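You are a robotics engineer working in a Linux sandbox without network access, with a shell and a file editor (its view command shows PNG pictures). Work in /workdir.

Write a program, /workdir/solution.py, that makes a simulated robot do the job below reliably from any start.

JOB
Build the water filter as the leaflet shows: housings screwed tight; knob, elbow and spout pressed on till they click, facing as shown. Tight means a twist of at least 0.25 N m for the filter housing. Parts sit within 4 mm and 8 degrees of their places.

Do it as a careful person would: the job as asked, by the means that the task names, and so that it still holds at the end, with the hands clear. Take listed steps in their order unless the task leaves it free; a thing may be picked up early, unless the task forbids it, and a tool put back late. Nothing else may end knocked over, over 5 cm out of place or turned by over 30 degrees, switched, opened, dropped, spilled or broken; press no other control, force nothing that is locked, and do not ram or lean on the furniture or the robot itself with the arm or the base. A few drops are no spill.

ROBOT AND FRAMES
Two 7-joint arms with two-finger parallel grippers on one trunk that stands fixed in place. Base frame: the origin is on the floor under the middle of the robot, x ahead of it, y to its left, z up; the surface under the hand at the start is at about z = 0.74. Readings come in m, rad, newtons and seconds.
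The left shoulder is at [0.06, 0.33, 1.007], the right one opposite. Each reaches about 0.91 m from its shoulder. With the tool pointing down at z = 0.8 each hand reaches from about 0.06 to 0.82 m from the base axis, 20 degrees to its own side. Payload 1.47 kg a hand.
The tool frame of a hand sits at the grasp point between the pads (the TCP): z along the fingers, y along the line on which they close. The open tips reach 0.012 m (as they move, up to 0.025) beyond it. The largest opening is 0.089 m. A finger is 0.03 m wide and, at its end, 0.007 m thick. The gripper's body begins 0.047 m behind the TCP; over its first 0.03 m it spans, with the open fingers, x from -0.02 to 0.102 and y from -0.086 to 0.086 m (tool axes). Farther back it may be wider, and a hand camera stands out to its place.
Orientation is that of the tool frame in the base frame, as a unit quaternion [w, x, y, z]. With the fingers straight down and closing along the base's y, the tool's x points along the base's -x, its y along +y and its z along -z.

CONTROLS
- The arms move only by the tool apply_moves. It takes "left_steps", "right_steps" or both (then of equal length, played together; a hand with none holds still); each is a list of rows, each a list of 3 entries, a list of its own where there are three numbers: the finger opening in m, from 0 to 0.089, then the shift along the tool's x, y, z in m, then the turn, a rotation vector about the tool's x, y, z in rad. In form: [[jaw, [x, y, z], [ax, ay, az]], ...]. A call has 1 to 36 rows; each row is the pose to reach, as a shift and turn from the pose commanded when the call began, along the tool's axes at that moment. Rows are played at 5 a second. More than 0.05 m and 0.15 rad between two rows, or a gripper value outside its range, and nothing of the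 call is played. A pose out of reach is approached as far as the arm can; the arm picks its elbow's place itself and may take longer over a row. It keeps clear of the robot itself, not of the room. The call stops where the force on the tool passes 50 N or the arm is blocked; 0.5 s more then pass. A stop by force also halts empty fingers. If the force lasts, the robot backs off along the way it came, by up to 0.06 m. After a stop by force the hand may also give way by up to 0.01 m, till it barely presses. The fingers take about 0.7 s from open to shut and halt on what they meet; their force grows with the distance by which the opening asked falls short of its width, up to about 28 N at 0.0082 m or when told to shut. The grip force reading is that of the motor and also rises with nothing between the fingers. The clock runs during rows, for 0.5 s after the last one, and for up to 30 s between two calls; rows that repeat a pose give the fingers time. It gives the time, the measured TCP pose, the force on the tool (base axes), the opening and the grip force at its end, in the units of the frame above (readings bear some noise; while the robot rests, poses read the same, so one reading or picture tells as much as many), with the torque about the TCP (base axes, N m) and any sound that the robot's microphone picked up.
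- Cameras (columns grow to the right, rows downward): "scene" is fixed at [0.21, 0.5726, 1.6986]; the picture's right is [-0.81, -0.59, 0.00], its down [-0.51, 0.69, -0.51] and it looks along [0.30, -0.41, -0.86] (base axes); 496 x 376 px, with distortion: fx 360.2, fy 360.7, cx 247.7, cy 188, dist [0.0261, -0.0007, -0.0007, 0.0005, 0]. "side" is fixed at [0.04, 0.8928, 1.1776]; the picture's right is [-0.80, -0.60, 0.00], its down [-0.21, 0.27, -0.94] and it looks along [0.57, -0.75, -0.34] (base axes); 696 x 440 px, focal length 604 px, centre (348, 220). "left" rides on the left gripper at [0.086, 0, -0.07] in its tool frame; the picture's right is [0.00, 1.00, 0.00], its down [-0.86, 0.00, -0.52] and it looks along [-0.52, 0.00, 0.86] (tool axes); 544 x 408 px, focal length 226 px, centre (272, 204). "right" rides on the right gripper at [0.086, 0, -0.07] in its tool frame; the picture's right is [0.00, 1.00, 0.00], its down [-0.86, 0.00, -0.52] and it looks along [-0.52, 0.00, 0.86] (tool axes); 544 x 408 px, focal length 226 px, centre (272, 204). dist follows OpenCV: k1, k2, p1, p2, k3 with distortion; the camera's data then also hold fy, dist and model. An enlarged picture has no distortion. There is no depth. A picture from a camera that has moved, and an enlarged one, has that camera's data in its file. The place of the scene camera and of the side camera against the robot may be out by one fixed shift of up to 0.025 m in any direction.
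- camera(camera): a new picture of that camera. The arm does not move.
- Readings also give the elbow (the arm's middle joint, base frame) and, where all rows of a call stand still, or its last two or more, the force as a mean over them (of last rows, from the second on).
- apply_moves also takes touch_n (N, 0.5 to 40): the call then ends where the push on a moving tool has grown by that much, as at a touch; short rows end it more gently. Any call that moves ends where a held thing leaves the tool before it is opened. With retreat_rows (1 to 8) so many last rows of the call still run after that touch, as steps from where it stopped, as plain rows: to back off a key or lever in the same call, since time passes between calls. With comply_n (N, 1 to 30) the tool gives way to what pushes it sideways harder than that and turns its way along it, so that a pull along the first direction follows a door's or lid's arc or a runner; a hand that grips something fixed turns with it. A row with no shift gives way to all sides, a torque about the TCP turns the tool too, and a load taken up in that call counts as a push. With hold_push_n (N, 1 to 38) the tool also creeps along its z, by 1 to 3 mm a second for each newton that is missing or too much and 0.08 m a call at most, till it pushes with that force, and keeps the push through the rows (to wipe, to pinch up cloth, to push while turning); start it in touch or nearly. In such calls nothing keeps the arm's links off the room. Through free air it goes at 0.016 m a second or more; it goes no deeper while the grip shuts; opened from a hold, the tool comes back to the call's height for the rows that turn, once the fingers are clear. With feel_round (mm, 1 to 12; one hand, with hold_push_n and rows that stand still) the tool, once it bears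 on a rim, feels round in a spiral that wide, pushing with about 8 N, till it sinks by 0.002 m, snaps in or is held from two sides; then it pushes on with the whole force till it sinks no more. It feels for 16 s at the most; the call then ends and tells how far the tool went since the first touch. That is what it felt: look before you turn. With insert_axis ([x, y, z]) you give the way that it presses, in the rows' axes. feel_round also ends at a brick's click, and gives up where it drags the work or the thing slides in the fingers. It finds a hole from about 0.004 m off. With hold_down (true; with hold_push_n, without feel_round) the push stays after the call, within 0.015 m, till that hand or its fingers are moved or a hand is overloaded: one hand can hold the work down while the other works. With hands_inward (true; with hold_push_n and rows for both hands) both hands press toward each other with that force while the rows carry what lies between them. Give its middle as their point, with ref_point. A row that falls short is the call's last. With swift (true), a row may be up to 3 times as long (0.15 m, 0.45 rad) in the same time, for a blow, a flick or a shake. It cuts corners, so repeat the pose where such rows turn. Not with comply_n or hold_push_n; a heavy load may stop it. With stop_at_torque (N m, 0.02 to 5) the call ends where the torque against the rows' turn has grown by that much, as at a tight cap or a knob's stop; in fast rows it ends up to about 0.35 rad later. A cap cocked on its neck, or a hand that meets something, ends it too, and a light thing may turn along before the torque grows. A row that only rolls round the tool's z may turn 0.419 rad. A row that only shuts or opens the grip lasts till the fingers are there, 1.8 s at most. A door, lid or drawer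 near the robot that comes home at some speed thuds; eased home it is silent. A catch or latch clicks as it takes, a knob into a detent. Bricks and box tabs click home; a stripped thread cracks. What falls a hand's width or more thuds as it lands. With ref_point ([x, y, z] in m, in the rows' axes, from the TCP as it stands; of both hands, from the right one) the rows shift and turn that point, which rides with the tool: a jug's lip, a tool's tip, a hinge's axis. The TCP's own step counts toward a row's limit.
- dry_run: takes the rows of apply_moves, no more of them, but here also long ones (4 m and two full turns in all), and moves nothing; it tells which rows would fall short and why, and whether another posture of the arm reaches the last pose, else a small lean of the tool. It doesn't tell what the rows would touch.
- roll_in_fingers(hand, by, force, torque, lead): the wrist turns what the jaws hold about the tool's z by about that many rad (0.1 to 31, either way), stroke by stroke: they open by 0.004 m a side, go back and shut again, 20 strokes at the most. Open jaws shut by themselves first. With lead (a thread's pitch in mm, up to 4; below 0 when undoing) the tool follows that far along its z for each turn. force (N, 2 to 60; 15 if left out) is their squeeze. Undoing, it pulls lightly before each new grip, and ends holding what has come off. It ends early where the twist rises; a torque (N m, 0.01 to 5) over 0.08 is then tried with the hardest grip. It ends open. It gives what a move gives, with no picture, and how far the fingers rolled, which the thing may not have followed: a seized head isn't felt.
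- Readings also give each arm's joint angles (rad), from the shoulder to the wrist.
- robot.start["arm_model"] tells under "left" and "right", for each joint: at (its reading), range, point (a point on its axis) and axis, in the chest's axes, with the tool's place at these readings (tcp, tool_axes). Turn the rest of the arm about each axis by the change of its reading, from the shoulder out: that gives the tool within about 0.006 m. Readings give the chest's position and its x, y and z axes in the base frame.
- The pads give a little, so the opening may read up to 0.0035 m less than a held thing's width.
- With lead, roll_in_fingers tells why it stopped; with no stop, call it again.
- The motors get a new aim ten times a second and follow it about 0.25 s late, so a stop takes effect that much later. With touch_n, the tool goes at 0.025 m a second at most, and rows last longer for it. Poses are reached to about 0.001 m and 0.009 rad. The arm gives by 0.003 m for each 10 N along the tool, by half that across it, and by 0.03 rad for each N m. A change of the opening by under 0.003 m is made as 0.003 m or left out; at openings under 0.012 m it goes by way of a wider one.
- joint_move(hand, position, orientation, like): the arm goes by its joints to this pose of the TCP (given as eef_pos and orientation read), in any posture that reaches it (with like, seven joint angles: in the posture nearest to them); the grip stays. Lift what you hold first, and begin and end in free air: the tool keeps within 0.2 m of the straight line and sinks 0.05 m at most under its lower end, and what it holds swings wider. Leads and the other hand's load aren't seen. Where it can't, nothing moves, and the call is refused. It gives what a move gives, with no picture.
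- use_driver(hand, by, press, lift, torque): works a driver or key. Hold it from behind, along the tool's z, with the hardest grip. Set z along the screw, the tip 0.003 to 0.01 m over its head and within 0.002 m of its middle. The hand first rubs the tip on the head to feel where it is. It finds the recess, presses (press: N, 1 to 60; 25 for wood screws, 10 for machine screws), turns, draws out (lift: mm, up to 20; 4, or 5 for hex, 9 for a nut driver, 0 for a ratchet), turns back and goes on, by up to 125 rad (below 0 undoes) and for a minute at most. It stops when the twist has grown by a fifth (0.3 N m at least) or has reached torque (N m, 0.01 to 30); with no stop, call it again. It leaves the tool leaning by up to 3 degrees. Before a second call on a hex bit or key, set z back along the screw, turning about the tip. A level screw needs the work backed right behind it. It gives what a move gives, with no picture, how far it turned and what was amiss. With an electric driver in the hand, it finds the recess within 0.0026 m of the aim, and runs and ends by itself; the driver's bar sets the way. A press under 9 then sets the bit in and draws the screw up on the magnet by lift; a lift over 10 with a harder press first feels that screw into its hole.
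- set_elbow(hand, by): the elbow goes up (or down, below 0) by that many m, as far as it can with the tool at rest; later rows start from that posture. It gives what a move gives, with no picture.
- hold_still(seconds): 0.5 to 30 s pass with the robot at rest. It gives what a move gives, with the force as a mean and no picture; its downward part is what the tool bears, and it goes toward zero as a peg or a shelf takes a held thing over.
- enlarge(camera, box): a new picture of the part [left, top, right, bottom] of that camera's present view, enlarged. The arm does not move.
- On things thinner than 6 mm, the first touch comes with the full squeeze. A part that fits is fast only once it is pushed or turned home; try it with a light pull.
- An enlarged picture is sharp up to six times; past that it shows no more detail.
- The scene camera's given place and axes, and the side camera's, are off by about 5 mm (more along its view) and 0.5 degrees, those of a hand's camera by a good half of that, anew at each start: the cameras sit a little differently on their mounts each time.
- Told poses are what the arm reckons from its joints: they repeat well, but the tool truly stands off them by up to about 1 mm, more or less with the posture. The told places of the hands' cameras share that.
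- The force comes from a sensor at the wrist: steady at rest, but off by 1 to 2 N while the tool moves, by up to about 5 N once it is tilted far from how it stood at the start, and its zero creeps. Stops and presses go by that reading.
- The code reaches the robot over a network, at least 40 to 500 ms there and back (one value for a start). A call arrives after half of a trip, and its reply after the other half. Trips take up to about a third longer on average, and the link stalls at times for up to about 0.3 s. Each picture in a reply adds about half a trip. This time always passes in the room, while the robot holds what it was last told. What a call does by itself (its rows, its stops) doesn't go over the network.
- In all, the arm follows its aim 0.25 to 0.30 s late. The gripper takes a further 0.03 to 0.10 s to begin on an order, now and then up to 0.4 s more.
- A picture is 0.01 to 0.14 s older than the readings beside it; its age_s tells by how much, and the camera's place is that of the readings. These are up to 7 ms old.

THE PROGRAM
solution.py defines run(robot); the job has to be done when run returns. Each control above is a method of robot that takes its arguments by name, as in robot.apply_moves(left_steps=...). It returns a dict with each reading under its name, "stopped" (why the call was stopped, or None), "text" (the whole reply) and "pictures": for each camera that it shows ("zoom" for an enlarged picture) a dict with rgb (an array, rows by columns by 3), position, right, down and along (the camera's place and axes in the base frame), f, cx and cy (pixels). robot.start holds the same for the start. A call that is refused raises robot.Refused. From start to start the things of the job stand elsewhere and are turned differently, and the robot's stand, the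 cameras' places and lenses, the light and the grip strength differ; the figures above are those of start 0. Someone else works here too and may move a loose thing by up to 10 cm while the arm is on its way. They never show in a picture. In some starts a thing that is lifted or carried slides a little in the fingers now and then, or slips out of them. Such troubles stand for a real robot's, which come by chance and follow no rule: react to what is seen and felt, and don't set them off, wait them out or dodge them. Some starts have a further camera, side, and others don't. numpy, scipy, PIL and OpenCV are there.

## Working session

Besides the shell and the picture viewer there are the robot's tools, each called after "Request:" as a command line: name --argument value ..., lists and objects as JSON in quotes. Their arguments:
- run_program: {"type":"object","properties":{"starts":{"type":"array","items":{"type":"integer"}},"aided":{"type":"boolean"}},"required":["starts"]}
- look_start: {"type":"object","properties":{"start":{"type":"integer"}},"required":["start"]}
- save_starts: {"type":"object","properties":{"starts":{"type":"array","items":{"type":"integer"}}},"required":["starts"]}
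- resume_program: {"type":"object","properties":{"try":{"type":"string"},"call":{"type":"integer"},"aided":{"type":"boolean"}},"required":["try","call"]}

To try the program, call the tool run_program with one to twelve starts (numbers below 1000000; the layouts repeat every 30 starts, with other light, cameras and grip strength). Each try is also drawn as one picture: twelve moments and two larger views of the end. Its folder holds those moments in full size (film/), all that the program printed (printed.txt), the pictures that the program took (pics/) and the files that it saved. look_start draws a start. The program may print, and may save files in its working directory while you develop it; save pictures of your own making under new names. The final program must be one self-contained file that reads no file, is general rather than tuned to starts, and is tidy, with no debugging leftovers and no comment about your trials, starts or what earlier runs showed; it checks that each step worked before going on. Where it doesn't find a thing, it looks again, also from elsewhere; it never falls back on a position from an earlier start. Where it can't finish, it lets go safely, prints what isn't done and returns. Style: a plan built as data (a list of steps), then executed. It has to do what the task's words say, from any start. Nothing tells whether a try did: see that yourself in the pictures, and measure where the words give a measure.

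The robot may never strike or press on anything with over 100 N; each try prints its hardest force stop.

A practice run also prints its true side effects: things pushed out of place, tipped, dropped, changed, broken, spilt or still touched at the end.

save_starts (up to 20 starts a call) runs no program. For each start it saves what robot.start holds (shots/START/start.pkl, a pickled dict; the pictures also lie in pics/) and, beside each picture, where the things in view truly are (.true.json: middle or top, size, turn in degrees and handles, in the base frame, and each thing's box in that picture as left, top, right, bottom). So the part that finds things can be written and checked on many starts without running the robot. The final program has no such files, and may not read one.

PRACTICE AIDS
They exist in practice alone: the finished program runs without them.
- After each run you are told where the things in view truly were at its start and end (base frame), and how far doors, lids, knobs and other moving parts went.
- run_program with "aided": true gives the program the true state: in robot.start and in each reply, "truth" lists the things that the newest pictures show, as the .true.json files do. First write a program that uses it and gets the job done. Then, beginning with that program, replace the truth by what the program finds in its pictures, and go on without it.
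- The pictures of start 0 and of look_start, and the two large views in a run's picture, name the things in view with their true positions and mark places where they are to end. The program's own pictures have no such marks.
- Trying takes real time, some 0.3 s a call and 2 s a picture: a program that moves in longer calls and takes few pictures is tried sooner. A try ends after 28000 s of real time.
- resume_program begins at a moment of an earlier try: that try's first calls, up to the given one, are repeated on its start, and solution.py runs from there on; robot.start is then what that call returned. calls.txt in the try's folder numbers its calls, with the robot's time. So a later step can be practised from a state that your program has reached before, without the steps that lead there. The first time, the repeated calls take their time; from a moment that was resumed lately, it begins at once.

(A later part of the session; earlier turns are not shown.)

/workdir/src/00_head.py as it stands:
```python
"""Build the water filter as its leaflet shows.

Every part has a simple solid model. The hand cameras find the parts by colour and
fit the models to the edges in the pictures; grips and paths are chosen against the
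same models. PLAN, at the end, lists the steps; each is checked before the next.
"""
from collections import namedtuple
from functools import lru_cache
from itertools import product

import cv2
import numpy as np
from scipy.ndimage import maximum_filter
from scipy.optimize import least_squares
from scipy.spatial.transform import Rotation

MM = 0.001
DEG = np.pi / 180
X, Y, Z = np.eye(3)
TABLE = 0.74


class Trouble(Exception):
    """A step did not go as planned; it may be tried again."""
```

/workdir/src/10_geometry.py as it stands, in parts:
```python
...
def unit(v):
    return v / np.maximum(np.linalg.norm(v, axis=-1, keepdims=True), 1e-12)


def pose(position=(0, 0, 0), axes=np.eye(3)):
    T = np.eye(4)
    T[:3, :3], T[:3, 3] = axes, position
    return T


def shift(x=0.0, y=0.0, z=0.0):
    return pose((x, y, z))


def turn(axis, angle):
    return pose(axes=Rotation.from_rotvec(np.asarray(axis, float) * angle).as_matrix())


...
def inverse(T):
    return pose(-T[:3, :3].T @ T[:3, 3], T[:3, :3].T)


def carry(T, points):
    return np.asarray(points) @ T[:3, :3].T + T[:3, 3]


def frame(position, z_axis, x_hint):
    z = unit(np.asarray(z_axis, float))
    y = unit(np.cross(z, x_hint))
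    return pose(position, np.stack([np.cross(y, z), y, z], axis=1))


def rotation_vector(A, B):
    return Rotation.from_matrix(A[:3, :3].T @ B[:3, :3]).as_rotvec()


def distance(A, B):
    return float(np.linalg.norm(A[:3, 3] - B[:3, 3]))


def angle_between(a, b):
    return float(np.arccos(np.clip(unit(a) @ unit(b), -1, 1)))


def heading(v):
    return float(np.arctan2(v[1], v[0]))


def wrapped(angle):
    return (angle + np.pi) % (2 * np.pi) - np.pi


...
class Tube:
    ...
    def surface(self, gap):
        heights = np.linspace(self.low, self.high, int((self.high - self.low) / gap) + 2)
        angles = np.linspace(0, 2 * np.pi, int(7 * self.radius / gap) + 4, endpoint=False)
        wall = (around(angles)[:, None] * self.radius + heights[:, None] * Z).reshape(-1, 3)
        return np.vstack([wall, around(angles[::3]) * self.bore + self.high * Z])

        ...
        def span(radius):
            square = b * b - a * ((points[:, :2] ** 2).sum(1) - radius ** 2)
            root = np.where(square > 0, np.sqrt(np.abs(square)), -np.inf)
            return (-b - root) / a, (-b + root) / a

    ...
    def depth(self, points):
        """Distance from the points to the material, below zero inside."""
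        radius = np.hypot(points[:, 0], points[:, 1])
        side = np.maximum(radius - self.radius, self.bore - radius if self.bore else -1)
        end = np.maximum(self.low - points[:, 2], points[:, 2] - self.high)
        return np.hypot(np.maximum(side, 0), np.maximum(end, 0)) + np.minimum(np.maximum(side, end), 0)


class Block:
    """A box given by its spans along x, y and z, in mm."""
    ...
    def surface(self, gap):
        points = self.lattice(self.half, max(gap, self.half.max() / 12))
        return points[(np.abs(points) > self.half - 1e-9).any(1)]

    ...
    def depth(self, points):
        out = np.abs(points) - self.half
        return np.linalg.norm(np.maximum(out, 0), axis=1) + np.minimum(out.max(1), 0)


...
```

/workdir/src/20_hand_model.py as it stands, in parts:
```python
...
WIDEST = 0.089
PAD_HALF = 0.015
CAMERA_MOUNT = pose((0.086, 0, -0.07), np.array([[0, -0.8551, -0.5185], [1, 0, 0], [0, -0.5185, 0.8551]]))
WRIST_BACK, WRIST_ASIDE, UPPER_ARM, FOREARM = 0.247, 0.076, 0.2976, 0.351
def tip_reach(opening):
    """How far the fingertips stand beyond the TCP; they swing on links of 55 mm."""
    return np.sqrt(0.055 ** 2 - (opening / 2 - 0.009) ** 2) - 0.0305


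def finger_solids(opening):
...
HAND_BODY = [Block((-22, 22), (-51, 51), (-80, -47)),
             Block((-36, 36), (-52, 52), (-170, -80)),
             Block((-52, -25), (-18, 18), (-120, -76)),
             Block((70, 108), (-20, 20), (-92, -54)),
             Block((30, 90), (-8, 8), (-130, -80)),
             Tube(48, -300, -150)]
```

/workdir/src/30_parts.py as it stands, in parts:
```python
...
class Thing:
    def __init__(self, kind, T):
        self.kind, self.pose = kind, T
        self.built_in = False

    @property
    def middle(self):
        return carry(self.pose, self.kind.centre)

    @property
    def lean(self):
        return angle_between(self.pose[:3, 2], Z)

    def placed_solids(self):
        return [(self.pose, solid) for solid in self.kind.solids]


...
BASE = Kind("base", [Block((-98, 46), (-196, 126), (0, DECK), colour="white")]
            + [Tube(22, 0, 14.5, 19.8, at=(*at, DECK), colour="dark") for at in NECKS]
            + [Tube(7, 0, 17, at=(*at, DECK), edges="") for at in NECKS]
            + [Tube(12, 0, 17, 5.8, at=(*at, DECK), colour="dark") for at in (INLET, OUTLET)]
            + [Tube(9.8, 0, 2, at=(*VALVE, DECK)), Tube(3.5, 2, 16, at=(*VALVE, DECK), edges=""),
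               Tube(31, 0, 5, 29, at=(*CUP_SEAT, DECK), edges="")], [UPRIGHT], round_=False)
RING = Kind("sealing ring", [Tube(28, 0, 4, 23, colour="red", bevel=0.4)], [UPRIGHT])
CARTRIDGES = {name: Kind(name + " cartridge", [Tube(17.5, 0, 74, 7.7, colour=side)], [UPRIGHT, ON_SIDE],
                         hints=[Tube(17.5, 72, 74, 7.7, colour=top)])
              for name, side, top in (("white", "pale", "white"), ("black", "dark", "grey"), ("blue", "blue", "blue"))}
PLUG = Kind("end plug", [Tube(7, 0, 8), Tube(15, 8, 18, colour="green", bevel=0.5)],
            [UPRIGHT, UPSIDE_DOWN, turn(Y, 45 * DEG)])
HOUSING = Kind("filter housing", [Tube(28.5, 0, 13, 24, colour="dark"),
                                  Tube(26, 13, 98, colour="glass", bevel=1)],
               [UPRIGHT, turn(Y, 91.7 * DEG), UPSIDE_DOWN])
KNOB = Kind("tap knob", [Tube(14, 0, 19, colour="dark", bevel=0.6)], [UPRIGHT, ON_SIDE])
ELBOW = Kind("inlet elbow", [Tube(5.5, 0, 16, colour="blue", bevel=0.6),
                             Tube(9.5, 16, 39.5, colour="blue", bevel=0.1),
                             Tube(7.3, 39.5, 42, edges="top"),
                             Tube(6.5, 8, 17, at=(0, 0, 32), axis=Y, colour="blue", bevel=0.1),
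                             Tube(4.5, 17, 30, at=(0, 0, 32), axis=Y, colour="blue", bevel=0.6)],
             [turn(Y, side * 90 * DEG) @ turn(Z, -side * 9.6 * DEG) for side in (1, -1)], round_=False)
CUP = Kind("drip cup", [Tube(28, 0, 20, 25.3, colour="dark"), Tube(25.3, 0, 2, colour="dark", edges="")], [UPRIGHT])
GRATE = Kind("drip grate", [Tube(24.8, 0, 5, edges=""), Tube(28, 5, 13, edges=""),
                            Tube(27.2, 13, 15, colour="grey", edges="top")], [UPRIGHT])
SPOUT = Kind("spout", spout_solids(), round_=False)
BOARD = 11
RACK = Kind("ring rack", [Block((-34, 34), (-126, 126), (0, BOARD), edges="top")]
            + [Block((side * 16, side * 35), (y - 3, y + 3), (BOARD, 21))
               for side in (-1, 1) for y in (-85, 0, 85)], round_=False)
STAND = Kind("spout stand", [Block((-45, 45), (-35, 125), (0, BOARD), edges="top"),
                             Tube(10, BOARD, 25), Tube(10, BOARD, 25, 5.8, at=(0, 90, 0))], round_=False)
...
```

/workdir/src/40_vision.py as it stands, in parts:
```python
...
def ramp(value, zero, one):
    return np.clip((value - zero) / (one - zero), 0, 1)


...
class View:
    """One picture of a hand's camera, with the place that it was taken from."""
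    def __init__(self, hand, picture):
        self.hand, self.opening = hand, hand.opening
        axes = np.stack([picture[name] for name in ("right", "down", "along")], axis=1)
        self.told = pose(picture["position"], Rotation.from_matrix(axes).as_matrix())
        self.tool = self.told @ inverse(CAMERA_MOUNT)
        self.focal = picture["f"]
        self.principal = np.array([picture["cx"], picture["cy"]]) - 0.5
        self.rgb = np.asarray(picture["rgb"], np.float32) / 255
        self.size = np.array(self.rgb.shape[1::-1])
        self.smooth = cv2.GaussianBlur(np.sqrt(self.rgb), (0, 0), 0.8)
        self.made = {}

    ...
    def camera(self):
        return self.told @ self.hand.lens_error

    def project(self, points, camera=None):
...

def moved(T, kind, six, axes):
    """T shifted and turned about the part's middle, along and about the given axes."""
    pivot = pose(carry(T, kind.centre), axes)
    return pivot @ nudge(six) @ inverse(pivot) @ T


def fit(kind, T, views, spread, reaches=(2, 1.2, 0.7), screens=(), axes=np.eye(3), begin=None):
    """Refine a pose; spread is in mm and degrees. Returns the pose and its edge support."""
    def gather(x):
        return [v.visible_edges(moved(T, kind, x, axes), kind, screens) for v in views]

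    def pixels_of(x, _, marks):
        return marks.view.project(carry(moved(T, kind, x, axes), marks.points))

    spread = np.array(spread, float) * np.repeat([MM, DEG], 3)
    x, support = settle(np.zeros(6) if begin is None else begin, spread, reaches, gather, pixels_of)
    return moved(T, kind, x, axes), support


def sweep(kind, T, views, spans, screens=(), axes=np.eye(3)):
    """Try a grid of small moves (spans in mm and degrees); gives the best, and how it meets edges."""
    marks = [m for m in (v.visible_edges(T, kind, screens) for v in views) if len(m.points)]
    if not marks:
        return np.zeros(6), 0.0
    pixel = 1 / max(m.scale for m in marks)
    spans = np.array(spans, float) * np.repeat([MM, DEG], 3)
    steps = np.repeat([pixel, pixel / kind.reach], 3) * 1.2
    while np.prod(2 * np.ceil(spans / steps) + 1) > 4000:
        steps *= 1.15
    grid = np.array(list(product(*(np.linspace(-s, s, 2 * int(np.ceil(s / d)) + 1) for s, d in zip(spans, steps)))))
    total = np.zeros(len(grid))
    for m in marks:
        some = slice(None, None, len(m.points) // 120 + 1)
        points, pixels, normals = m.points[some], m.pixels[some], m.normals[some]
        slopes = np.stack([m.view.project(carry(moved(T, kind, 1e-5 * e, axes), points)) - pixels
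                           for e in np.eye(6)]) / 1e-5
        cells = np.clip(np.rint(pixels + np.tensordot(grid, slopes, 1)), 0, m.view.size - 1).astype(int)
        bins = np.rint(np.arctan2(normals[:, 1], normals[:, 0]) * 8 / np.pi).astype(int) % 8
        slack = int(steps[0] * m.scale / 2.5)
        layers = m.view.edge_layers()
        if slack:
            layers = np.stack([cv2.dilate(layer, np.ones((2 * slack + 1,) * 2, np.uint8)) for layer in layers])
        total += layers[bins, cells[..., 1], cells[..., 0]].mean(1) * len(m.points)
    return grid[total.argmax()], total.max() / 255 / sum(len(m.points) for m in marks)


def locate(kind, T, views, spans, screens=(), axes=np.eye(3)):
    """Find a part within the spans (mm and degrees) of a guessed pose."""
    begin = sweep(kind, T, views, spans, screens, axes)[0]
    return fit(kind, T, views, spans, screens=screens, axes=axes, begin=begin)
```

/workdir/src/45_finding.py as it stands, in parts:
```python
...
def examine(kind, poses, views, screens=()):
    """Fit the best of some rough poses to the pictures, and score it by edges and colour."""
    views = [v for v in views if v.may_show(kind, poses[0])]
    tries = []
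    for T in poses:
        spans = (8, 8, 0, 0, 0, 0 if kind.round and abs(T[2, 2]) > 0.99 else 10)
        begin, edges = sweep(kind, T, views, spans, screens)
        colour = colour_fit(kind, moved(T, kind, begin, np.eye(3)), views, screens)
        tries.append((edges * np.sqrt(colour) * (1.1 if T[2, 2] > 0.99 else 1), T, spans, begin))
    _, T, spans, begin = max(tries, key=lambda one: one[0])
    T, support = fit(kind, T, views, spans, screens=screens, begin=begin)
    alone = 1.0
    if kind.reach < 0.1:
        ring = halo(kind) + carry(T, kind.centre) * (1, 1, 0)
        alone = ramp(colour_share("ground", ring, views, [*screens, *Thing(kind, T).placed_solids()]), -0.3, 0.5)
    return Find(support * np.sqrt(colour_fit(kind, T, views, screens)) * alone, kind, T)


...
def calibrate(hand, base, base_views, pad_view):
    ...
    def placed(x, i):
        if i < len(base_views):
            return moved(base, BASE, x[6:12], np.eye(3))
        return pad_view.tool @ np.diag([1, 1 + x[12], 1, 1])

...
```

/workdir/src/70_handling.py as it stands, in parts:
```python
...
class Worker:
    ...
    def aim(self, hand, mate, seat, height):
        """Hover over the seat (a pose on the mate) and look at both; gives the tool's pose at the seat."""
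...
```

View /workdir/pics/a.png

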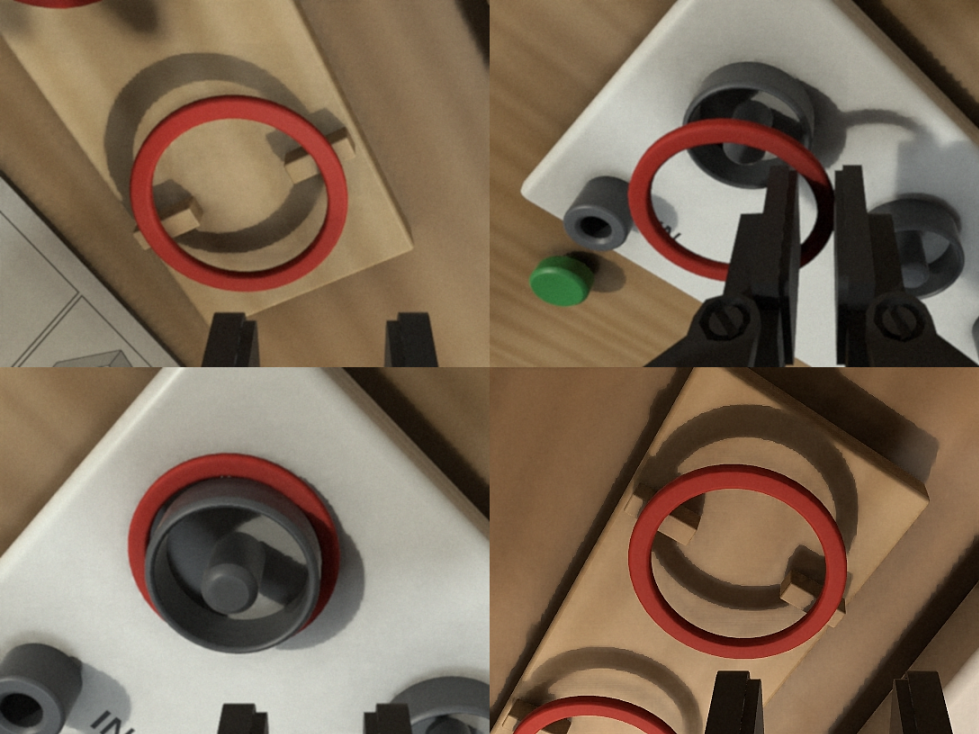

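```bash
cd /workdir; cut -c1-190 runs/013_start6/log.txt | sed -n '101,150p' | grep -v press
```

```text
[104 161s]   . r [ 0.6104 -0.1808  0.9259] w9.6 F [-0.2  0.  -0.6] J7 0.53/0.27
[105 162s]   . r [ 0.6094 -0.1802  0.927 ] w9.6 F [ 0.   0.  -0.7] J7 0.53/0.27
[106 162s]   . r [ 0.6104 -0.1798  0.9258] w9.6 F [-0.6 -0.1 -0.9] J7 0.53/0.27
[107 165s]   . r [ 0.6107 -0.1805  0.9104] w9.6 F [ 0.1 -0.1  0.1] J7 0.54/0.27 stopped in row 10 (right hand): the force on the tool changed by as much as was asked; the commanded pose now 
[107 165s] touch at [ 0.0005 -0.0001  0.0021]
[108 166s]   . r [ 0.6108 -0.1804  0.9102] w9.6 F [-0.2 -0.2  2.4] J7 0.54/0.27
[109 168s]   . r [ 0.611  -0.1803  0.91  ] w9.6 F [-0.9 -0.5  6.1] J7 0.54/0.27
[110 169s]   . r [ 0.6112 -0.1803  0.9096] w9.6 F [-1.4 -0.7 12.3] J7 0.54/0.27
[111 171s]   . r [ 0.609  -0.1801  0.9087] w9.6 F [-11.5  -3.7  20.7] J7 0.54/0.27 heard: snap
[112 172s]   . r [ 0.6109 -0.1801  0.9029] w9.6 F [-7.6 -3.7 22.2] J7 0.54/0.27
[113 174s]   . r [ 0.6107 -0.18    0.8961] w9.6 F [-7.6 -4.3 23.7] J7 0.54/0.27
[114 176s]   . r [ 0.6122 -0.1803  0.8921] w9.6 F [-1.3 -0.4  0.9] J7 0.55/0.27 stopped in row 5 (right hand): the force on the tool passed its limit at 50 N (the readings are from after the
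[115 177s]   . r [ 0.6122 -0.1803  0.8921] w9.6 F [-1.8 -0.9  4. ] J7 0.55/0.27
[116 178s]   . r [ 0.6122 -0.1803  0.8921] w9.6 F [-3.2 -1.6  7.5] J7 0.55/0.27
[117 180s]   . r [ 0.6122 -0.1803  0.8921] w9.6 F [-5.8 -2.8 14.4] J7 0.55/0.26
[118 181s]   . r [ 0.6123 -0.1803  0.8921] w9.6 F [-9.4 -5.2 24.7] J7 0.55/0.26
[119 183s]   . r [ 0.6138 -0.1801  0.8869] w9.6 F [-7.4 -4.9 29.8] J7 0.55/0.26
[120 186s]   . r [ 0.6158 -0.1802  0.8709] w9.6 F [ 0.  -3.  19.9] J7 0.55/0.26
[121 187s]   . r [ 0.616  -0.1802  0.8631] w9.6 F [-0.7 -2.8 20.1] J7 0.56/0.26
[122 189s]   . r [ 0.616  -0.1802  0.863 ] w18.5 F [-0.6  0.   0.2] J7 0.56/0.26
[123 190s]   . r [ 0.6131 -0.1802  0.924 ] w18.5 F [-0.5 -0.7  0.1] J7 0.55/0.27
[124 190s] truth [] model [ 0.5718 -0.1801  0.8103]
```

```bash
cd /workdir; cat > src/50_motion.py <<'E'


# ---------------------------------------------------------------- moving

DOWNWARD = np.diag([-1.0, 1.0, -1.0, 1.0])
ROLL_LIMIT = 148 * DEG
ELBOW_UP = [-0.6, -0.5, 0.0, 2.3, 0.0, 1.35, -1.85]


def tool_pose(position, yaw):
    """Fingers straight down; at yaw 0 the camera is on the robot's side of them."""
    return pose(position) @ turn(Z, yaw) @ DOWNWARD


def raised(T, height):
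    return shift(z=height) @ T


def dot(a, b):
    return (a * b).sum(-1, keepdims=True)


class Hand:
    """One arm with its gripper and camera.

    pose is where the tool is, and aim where it was last sent: rows count from the aim.
    """

    def __init__(self, robot, side):
        self.robot, self.side = robot, side
        self.sign = 1 if side == "left" else -1
        self.shoulder = np.array(robot.start["chest position"]) + robot.start["arm_model"][side]["point"][0]
        self.home = tool_pose((0.33, 0.52 * self.sign, 1.05), 110 * DEG * self.sign)
        self.offset, self.lens_error, self.wood = np.eye(4), np.eye(4), None
        self.held, self.hold, self.grip = None, None, None
        self.shunned, self.clicks = [], 0
        self.read(robot.start)
        self.aim, self.jaw = self.pose, min(self.opening, WIDEST)

    def read(self, reply):
        if self.side + "_eef_pos" in reply:
            axes = Rotation.from_quat(np.roll(reply[self.side + "_orientation"], -1)).as_matrix()
            self.pose = self.offset @ pose(reply[self.side + "_eef_pos"], axes)
            self.opening = reply[self.side + "_grip_width"]
            self.force = np.array(reply[self.side + "_wrist_force"])
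            self.joints = reply[self.side + "_joint angles"]
        self.clicks += "snap" in str(reply.get("heard"))
        if self.held:
            self.held.pose = self.pose @ self.hold
        return reply

    def correct_by(self, offset):
        """Shift this arm's reckoning, so that both arms agree on where things are."""
        self.pose, self.aim, self.offset = offset @ self.pose, offset @ self.aim, offset @ self.offset

    def posture(self, T):
        """The wrist's middle as seen from the shoulder, its way outward, and the last joint's roll."""
        x, z = T[..., :3, 0], T[..., :3, 2]
        flange = T[..., :3, 3] - WRIST_BACK * z - self.shoulder
        outward = unit(flange - z * dot(flange, z))
        roll = np.arctan2(dot(np.cross(outward, x), z), dot(outward, x))[..., 0]
        return flange - WRIST_ASIDE * outward, outward, roll

    def with_roll(self, position, z, roll):
        outward = self.posture(frame(position, z, (0.3, 0.5, 0.8)))[1]
        return frame(position, z, outward) @ turn(Z, roll)

    def stretch(self, T):
        return np.linalg.norm(self.posture(T)[0], axis=-1) / (UPPER_ARM + FOREARM)

    def strain(self, T):
        """How awkward poses are for the arm; infinite where they are out of reach."""
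        wrist, _, roll = self.posture(T)
        stretch, near = self.stretch(T), np.hypot(wrist[..., 0], wrist[..., 1])
        cost = 3 * ramp(stretch, 0.9, 0.975) ** 2 + 2 * ramp(near, 0.22, 0.13) + ramp(abs(roll), 2.0, ROLL_LIMIT)
        for failed in self.shunned:
            cost = cost + 3 * (np.abs((T - failed) * (1, 1, 1, 10)).max((-1, -2)) < 0.4)
        return np.where((stretch > 0.975) | (near < 0.13) | (wrist[..., 0] < 0.06) | (abs(roll) > ROLL_LIMIT),
                        np.inf, cost)

    def between(self, A, B, step=0.048, swing=0.145):
        """Poses from A to B, B included, that never roll the wrist through its stop."""
        first, last = self.posture(A)[2], self.posture(B)[2]
        if A is self.aim:
            first = wrapped(first + self.sign * self.joints[6]) - self.sign * self.joints[6]
        axis, lean = unit(np.cross(A[:3, 2], B[:3, 2])), angle_between(A[:3, 2], B[:3, 2])
        count = max(1, int(np.ceil(distance(A, B) / step)))
        while True:
            poses = [self.with_roll(A[:3, 3] + s * (B[:3, 3] - A[:3, 3]),
                                    carry(turn(axis, s * lean), A[:3, 2]), first + s * (last - first))
                     for s in np.arange(1, count + 1) / count]
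            worst = max(np.linalg.norm(rotation_vector(P, Q)) for P, Q in zip([A] + poses, poses))
            if worst <= swing or count > 80:
                return poses
            count = max(count + 1, int(count * min(worst / swing, 2)))

    def play(self, poses, **options):
        """Go through the poses, in as many calls as they need; gives why it stopped, or None."""
        while poses:
            count, back = 1, inverse(self.aim)
            while count < min(len(poses), 36) and np.linalg.norm(rotation_vector(self.aim, poses[count])) < 2.9:
                count += 1
            rows = [[self.jaw, (back @ T)[:3, 3].tolist(), rotation_vector(self.aim, T).tolist()]
                    for T in poses[:count]]
            reply = self.read(self.robot.apply_moves(**{self.side + "_steps": rows}, **options))
            astray = reply["stopped"] or "out of reach" in reply["text"] or "hold_push_n" in options
            self.aim = self.pose if astray else poses[count - 1]
            if reply["stopped"]:
                return reply["stopped"]
            poses = poses[count:]
            if astray and poses:
                poses = self.between(self.aim, poses[0]) + poses[1:]
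        return None

    def go(self, T, step=0.048, rest=0, **options):
        return self.play(self.between(self.aim, T, step) + [T] * rest, **options)

    def go_exactly(self, T, **options):
        """Go to a pose, let the arm settle and correct what is left over."""
        for _ in range(3):
            if self.go(T, 0.02, rest=3, **options):
                raise Trouble(f"the {self.side} hand met something")
            if distance(self.pose, T) < 0.6 * MM and np.linalg.norm(rotation_vector(self.pose, T)) < 0.008:
                return
            self.aim = self.pose
        if distance(self.pose, T) > 2.5 * MM:
            raise Trouble(f"the {self.side} hand cannot reach its place")

    def set_jaw(self, opening):
        self.jaw = float(np.clip(opening, 0, WIDEST))
        self.play([self.aim])

    def raise_elbow(self):
        """Bring the elbow back over the arm, from where it has drifted; only at home."""
        orientation = np.roll(Rotation.from_matrix(self.home[:3, :3]).as_quat(), 1)
        self.read(self.robot.joint_move(hand=self.side, position=self.home[:3, 3].tolist(),
                                        orientation=orientation.tolist(), like=ELBOW_UP))
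        self.aim = self.pose

    def roll(self, angle, torque, lead):
        """Turn what stands between the fingers; gives how far they rolled and whether it went tight."""
        reply = self.read(self.robot.roll_in_fingers(hand=self.side, by=angle, force=25, torque=torque, lead=lead))
        self.aim, self.jaw = self.pose, min(self.opening, WIDEST)
        return abs(reply["fingers rolled"]), "torque asked for" in str(reply["stopped"])

    def picture(self, box):
        reply = self.read(self.robot.enlarge(camera=self.side, box=[int(round(b)) for b in box]))
        return View(self, reply["pictures"]["zoom"])

    def wide_view(self):
        return self.picture((78, 0, 466, 291))

    def view_of(self, points, margin):
        """An enlarged picture that holds the points and a margin (m) round them."""
        local = carry(inverse(self.pose @ CAMERA_MOUNT), np.atleast_2d(points))
        scale = 226.4 / np.maximum(local[:, 2:], 0.03)
        pixels = local[:, :2] * scale + (272, 204)
        low, high = (pixels - margin * scale).min(0), (pixels + margin * scale).max(0)
        half = np.array([4, 3]) * np.clip(np.ceil(max((high - low) / (8, 6))), 12, 68)
        middle = np.rint(np.clip((low + high) / 2, half, (544, 408) - half))
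        return self.picture(np.concatenate([middle - half, middle + half]))

    def viewpoint(self, point, height, turned, aside=(0, 0, 0)):
        """A pose that has the point in the picture, from as nearly overhead as the arm can."""
        outward = unit((point - self.shoulder) * (1, 1, 0))
        upright = tool_pose((0, 0, 0), heading(outward) + turned * self.sign)
        sight = carry(upright, (-np.sin(22 * DEG), 0, np.cos(22 * DEG)))
        for back in np.arange(0, 0.3, 0.02):
            way = back * outward - height * Z - aside
            T = (pose(point - way) @ turn(unit(np.cross(sight, way)), angle_between(sight, way))
                 @ upright @ pose(-CAMERA_MOUNT[:3, 3]))
            if self.stretch(T) < 0.95:
                break
        return T
E
cat > src/60_planning.py <<'E'


# ---------------------------------------------------------------- choosing grips and paths

NEAR = 0.016
YAWS = np.arange(0, 360, 15)
SPINS = np.array([turn(Z, yaw * DEG) for yaw in YAWS])
Grip = namedtuple("Grip", "hold pitch width opening loose yaws cost")
Move = namedtuple("Move", "cost hand thing grip hold target")
Target = namedtuple("Target", "pose any_yaw mate depth upright_tool", defaults=(None, 0.0, False))


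@lru_cache(None)
def hand_points(millimetres):
    """Points over the hand at a jaw opening, and the room that each should be given."""
    fingers = [carry(s.pose, s.surface(4 * MM if k % 4 < 2 else 7 * MM))
               for k, s in enumerate(finger_solids(millimetres * MM))]
    points = np.vstack(fingers + [carry(s.pose, s.surface(11 * MM)) for s in HAND_BODY])
    return points, np.interp(points[:, 2], (-0.15, -0.05, 0), (12 * MM, 4 * MM, 0))


class Room:
    """The scene as obstacles."""

    def __init__(self, scene, but=()):
        self.obstacles = [(thing, thing.cloud.min(0) - NEAR - 0.01, thing.cloud.max(0) + NEAR + 0.01,
                           [(inverse(T @ s.pose), s) for T, s in thing.placed_solids()])
                          for thing in scene.things if thing not in but]

    def gaps(self, points, margins):
        """The least distance from the points to the table (under None) and to each thing near them."""
        gaps, low, high = {None: (points[:, 2] - margins).min() - TABLE}, points.min(0), points.max(0)
        for thing, first, last, solids in self.obstacles:
            if (first < high).all() and (last > low).all():
                near = ((points > first) & (points < last)).all(1)
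                if near.any():
                    gaps[thing] = min((s.depth(carry(back, points[near])) - margins[near]).min() for back, s in solids)
        return gaps

    def hand_gaps(self, T, opening, load=None):
        points, margins = hand_points(round(opening / MM))
        if load is not None:
            points, margins = np.vstack([points, load]), np.concatenate([margins, np.zeros(len(load))])
        return self.gaps(carry(T, points), margins)

    def crowding(self, T, opening, meant=()):
        """A cost for bringing the hand straight down to T; infinite if it would touch something."""
        gaps = {}
        for height in (0, 0.012, 0.03, 0.06):
            for thing, gap in self.hand_gaps(raised(T, height), opening).items():
                gaps[thing] = min(gap, gaps.get(thing, 1))
                if gap < 0.5 * MM and (thing is None or thing.kind.sure):
                    return np.inf
        return sum(2 * ramp(gap, 3 * MM, 0) ** 2 if thing is None or thing in meant or thing.kind in (BASE, RACK, STAND)
                   else 5 * ramp(gap, NEAR, 0) ** 3 for thing, gap in gaps.items())

    def path(self, hand, goal, opening):
        """Poses that take the hand and what it holds to the goal, as low as is clear."""
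        load = carry(hand.hold, hand.held.kind.cloud) if hand.held else None
        ends = [self.hand_gaps(T, opening, load) for T in (hand.aim, goal)]
        routes = [[goal]]
        for rise, back in product((0, 0.03, 0.06, 0.1, 0.15, 0.2, 0.26), (0, 0.07)):
            top = max(hand.aim[2, 3], goal[2, 3]) + rise
            routes.append([pose(-back * unit((T[:3, 3] - hand.shoulder) * (1, 1, 0))) @ raised(T, top - T[2, 3])
                           for T in (hand.aim, goal)] + [goal])
        best = (-np.inf, None)
        for route in routes:
            poses, here = [], hand.aim
            for corner in route:
                if distance(here, corner) > MM or corner is goal:
                    poses, here = poses + hand.between(here, corner, 0.04), corner
            worst = 0.0 if hand.stretch(np.array(poses)).max() < max(0.99, hand.stretch(goal) + 0.005) else -0.004
            for A, B in zip([hand.aim] + poses, poses):
                for T in hand.between(A, B, 0.021, 0.1):
                    gaps = self.hand_gaps(T, opening, load)
                    worst = min([worst] + [gap - min(NEAR, *(end.get(thing, 1) - MM for end in ends))
                                           for thing, gap in gaps.items()])
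                if worst < best[0]:
                    break
            if worst > best[0]:
                best = (worst, poses)
            if worst >= 0:
                break
        return best[1]


def grips(width, span, wanted, pitches, tips, aside=0, yaws=YAWS, slack=14, loosen=9, spin=0):
    """Ways to grip across a part's upright axis, in mm and degrees.

    The pads are to cover a wanted length of the span of heights. tips lists the heights at which
    the axis may pass the fingers' ends; a pitch of 90 grips the side, and one of 180 the foot.
    """
    result, axis = [], np.arange(span[0] + 0.5, span[1])[:, None] * Z * MM
    reach = tip_reach(width * MM)
    for pitch, tip in product(pitches, tips):
        slant = min(abs(pitch), 180 - abs(pitch))
        corners = (0,) if slant in (0, 90) else (0, 7, 13) if slant <= 30 else (0, -4, -8)
        for corner, deep in product(corners, (3, 6, 11) if slant == 90 else (0,)):
            height, side = (tip, np.sign(pitch)) if abs(pitch) <= 90 else (sum(span) - tip, -np.sign(pitch))
            hold = (turn(Z, spin * DEG) @ shift(0, aside * MM, height * MM) @ DOWNWARD @ turn(Y, pitch * DEG)
                    @ shift(side * corner * MM, 0, deep * MM - reach))
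            x, _, z = carry(inverse(hold), axis).T
            covered = np.sum((np.abs(x) < PAD_HALF) & (z < reach) & (z > reach - 36 * MM))
            if covered >= 0.45 * wanted:
                cost = 6 * max(1 - covered / wanted, 0) + 0.04 * abs(corner) + (3 / deep if deep else 0)
                result.append(Grip(hold, pitch, width * MM, min((width + slack) * MM, WIDEST),
                                   (width + loosen) * MM, yaws, cost))
    return result


SLIGHT, STEEP = (0, -10, 10, -20, 20, -30, 30), (-40, 40, -50, 50, -60, 60)
SIDEWAYS, FROM_FOOT = (-90, 90), (-130, 130, -140, 140)
GRIPS = {RING: [grip for side in (-1, 1)
                for grip in grips(10.5, (0, 4), 3.3, SLIGHT[:5], (-1, 1), side * 22.7, slack=9, loosen=4.5)],
         PLUG: grips(30, (8, 18), 8, SLIGHT + STEEP + FROM_FOOT, (9.5, 11, 12.5)),
         HOUSING: grips(52, (13, 98), 28, SLIGHT + STEEP + FROM_FOOT, (66, 52))
         + grips(52, (13, 98), 28, SIDEWAYS, (45, 65)),
         KNOB: grips(28, (0, 19), 13, SLIGHT + STEEP + FROM_FOOT, (3, 6, 9)) + grips(28, (0, 19), 13, SIDEWAYS, (9,)),
         CUP: grips(55, (0, 20), 11, SLIGHT, (7, 10, 13)),
         GRATE: grips(55, (5, 15), 8, SLIGHT, (6.5, 8, 10)),
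         ELBOW: grips(19, (16, 40), 20, SLIGHT + STEEP[:2], (19, 22), yaws=(90, 270))
         + [grip for side, spin, (pitches, tips) in product((-1, 1), (-9.6, 0, 9.6),
                                                            ((SLIGHT + STEEP, (22, 25)), (SIDEWAYS, (28,))))
            for grip in grips(39.5, (27, 37), 9, pitches, tips, side * 10.3, (90 - side * 90,), spin=spin)],
         SPOUT: grips(9.4, (31, 125), 22, SLIGHT, (100, 95), yaws=(0, 180), slack=25),
         **dict.fromkeys(CARTRIDGES.values(), grips(35, (0, 74), 28, SLIGHT + STEEP + FROM_FOOT, (44, 30))
                         + grips(35, (0, 74), 28, SIDEWAYS, (37,)))}


def best_move(hand, thing, target, scene):
    """The cheapest grip with which a hand can take a thing to a target, or None."""
    choice = [grip for grip in GRIPS[thing.kind] if grip.pitch == 0 or not target.upright_tool]
    holds = SPINS @ np.array([grip.hold for grip in choice])[:, None]
    tools = np.stack([thing.pose @ holds, target.pose @ holds])
    rooms = (Room(scene), Room(scene, [thing]))
    lean, slant = np.arccos(np.clip(-tools[..., 2, 2], -1, 1)), np.abs(tools[..., 2, 1])
    costs = hand.strain(tools) + (lean / (30 * DEG)) ** 2 + (slant / 0.25) ** 2
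    costs[(lean > 72 * DEG) | (slant > 0.4)] = np.inf
    costs[0] += [np.where(np.isin(YAWS, grip.yaws), grip.cost, np.inf) for grip in choice]
    unchecked = np.full(costs.shape, 0.4)
    while True:
        at_start, at_goal = costs + unchecked
        total = at_start + (at_goal.min(1, keepdims=True) if target.any_yaw else at_goal)
        g, a = np.unravel_index(total.argmin(), total.shape)
        b = at_goal[g].argmin() if target.any_yaw else a
        if not np.isfinite(total[g, a]):
            return None
        if not unchecked[0, g, a] and not unchecked[1, g, b]:
            return Move(total[g, a] + 2 * distance(thing.pose, target.pose), hand, thing, choice[g], holds[g, a],
                        target._replace(pose=target.pose @ SPINS[b] @ SPINS[a].T))
        end, k, opening = (0, a, choice[g].opening) if unchecked[0, g, a] else (1, b, choice[g].loose)
        costs[end, g, k] += rooms[end].crowding(tools[end, g, k], opening, (thing, target.mate))
        unchecked[end, g, k] = 0


def free_spots(scene, thing, count):
    """Clear places on the table, well apart, if possible where both hands reach."""
    spots = np.array(list(product(np.arange(0.31, 0.66, 0.015), np.arange(-0.45, 0.46, 0.015))))
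    taken = np.vstack([other.cloud[:, :2] for other in scene.things if other is not thing])
    room = KDTree(taken).query(spots)[0] - thing.kind.reach
    merit = np.minimum(room, 0.05) - 0.12 * np.abs(spots[:, 1]) - 0.1 * np.abs(spots[:, 0] - 0.42)
    merit[room < 0.01] -= 1
    for _ in range(count):
        spot = spots[merit.argmax()]
        merit[np.linalg.norm(spots - spot, axis=1) < 0.09] -= 2
        yield shift(*spot, TABLE)


def find_route(hands, thing, target, scene):
    """The cheapest list of moves that brings a thing to the target, or [] if there is none.

    On the way the thing may be laid down anew, and stood up: on the table, or loosely in its seat.
    """
    def leg(start, goal):
        actual, thing.pose = thing.pose, start
        moves = [best_move(hand, thing, goal, scene) for hand in hands]
        thing.pose = actual
        return min(filter(None, moves), key=lambda move: move.cost, default=None)

    def direct(start):
        return list(filter(None, [leg(start, target)]))

    def by_way_of(stops, onward, start):
        firsts = sorted(filter(None, (leg(start, stop) for stop in stops)), key=lambda move: move.cost)
        best = []
        for first in firsts:
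            if route_cost([first]) + 4 < route_cost(best):
                rest = onward(first.target.pose)
                best = min(best, rest and [first] + rest, key=route_cost)
        return best

    def standing_up(start):
        best = direct(start)
        return best if route_cost(best) < 11 else min(best, by_way_of(standing, direct, start), key=route_cost)

    spots, kind = list(free_spots(scene, thing, 4)), thing.kind
    standing = [Target(spot, True) for spot in spots] if kind.round else [target._replace(any_yaw=True)]
    lying = [Target(spot @ turn(Z, yaw * DEG - heading(rest[:3, 2])) @ rest, kind.round)
             for spot in spots[:3] for rest in kind.rests if abs(rest[2, 2]) < 0.3 for yaw in (130, 180, 230)]
    best = standing_up(thing.pose)
    return best if route_cost(best) < 24 else min(best, by_way_of(lying, standing_up, thing.pose), key=route_cost)


def route_cost(moves):
    return sum(move.cost + 4 for move in moves) if moves else np.inf
E
python - <<'E'
import re
p='/workdir/src/00_head.py'; s=open(p).read()
s=s.replace("from scipy.spatial.transform","from scipy.spatial import KDTree\nfrom scipy.spatial.transform"); open(p,'w').write(s)
p='/workdir/src/30_parts.py'; s=open(p).read()
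s=s.replace('''    @property
    def lean(self):''','''    @property
    def cloud(self):
        return carry(self.pose, self.kind.cloud)

    @property
    def lean(self):''')
s=s.replace("Block((side * 16, side * 35), (y - 3, y + 3), (BOARD, 21))","Block((side * 13, side * 35), (y - 3, y + 3), (BOARD, 20))")
open(p,'w').write(s)
p='/workdir/src/40_vision.py'; s=open(p).read()
s=s.replace("        self.tool = self.told @ inverse(CAMERA_MOUNT)\n","")
s=s.replace('''        return self.told @ self.hand.lens_error
''','''        return self.hand.offset @ self.told @ self.hand.lens_error

    @property
    def tool(self):
        return self.hand.offset @ self.told @ inverse(CAMERA_MOUNT)
''')
s=s.replace('''def moved(T, kind, six, axes):
    """T shifted and turned about the part's middle, along and about the given axes."""
    pivot = pose(carry(T, kind.centre), axes)
''','''def moved(T, kind, six, pivot=None):
    """T shifted and turned in a pivot's frame; without one, about the part's middle in the base's axes."""
    pivot = pose(carry(T, kind.centre)) if pivot is None else pivot
''')
s=s.replace("axes=np.eye(3), begin=None","pivot=None, begin=None").replace("screens=(), axes=np.eye(3))","screens=(), pivot=None)")
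s=s.replace("x, axes)","x, pivot)").replace("1e-5 * e, axes)","1e-5 * e, pivot)").replace("screens, axes)[0]","screens, pivot)[0]").replace("axes=axes, begin","pivot=pivot, begin")
open(p,'w').write(s.rstrip()+'\n')
p='/workdir/src/45_finding.py'; s=open(p).read()
s=s.replace("begin, np.eye(3))","begin)").replace("x[6:12], np.eye(3))","x[6:12])")
open(p,'w').write('\n\n'+s.strip()+'\n')
E
grep -n "axes" src/40_vision.py src/45_finding.py src/47_scene.py; grep -n "rolled" -r runs/00[5-9]*/printed.txt | head -5
```

```text
src/40_vision.py:44:        axes = np.stack([picture[name] for name in ("right", "down", "along")], axis=1)
src/40_vision.py:45:        self.told = pose(picture["position"], Rotation.from_matrix(axes).as_matrix())
src/40_vision.py:200:    """T shifted and turned in a pivot's frame; without one, about the part's middle in the base's axes."""
runs/007_start0/printed.txt:22:fingers rolled: 3.002
runs/007_start0/printed.txt:24:roll p [ 0.5896 -0.0007  0.8724] w 0.0645 gf 0.0 F [0.3 0.1 0. ] T [-0.01  0.05  0.  ] stop  ['fingers rolled: 3.002', 'strokes: 3']
runs/008_start0/printed.txt:6:roll p [ 0.5902 -0.0002  0.8763] w 0.0651 gf 0.0 F [ 0.1 -0.1  0. ] T [0.02 0.   0.  ] stop  ['fingers rolled: 12.497', 'strokes: 5']
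runs/008_start0/printed.txt:7:roll p [ 0.5899 -0.0005  0.8745] w 0.0657 gf 0.0 F [0.3 0.  0. ] T [-0.01  0.05  0.  ] stop the twist at the wrist rose to the torque asked for ['fingers rolled: 5.76', 'strokes: 4']
runs/008_start0/printed.txt:8:roll p [0.5898 0.     0.8748] w 0.0651 gf 0.1 F [0.1 0.  0.2] T [0.   0.01 0.01] stop the twist at the wrist rose to the torque asked for ['fingers rolled: 0.017', 'strokes: 2']
```

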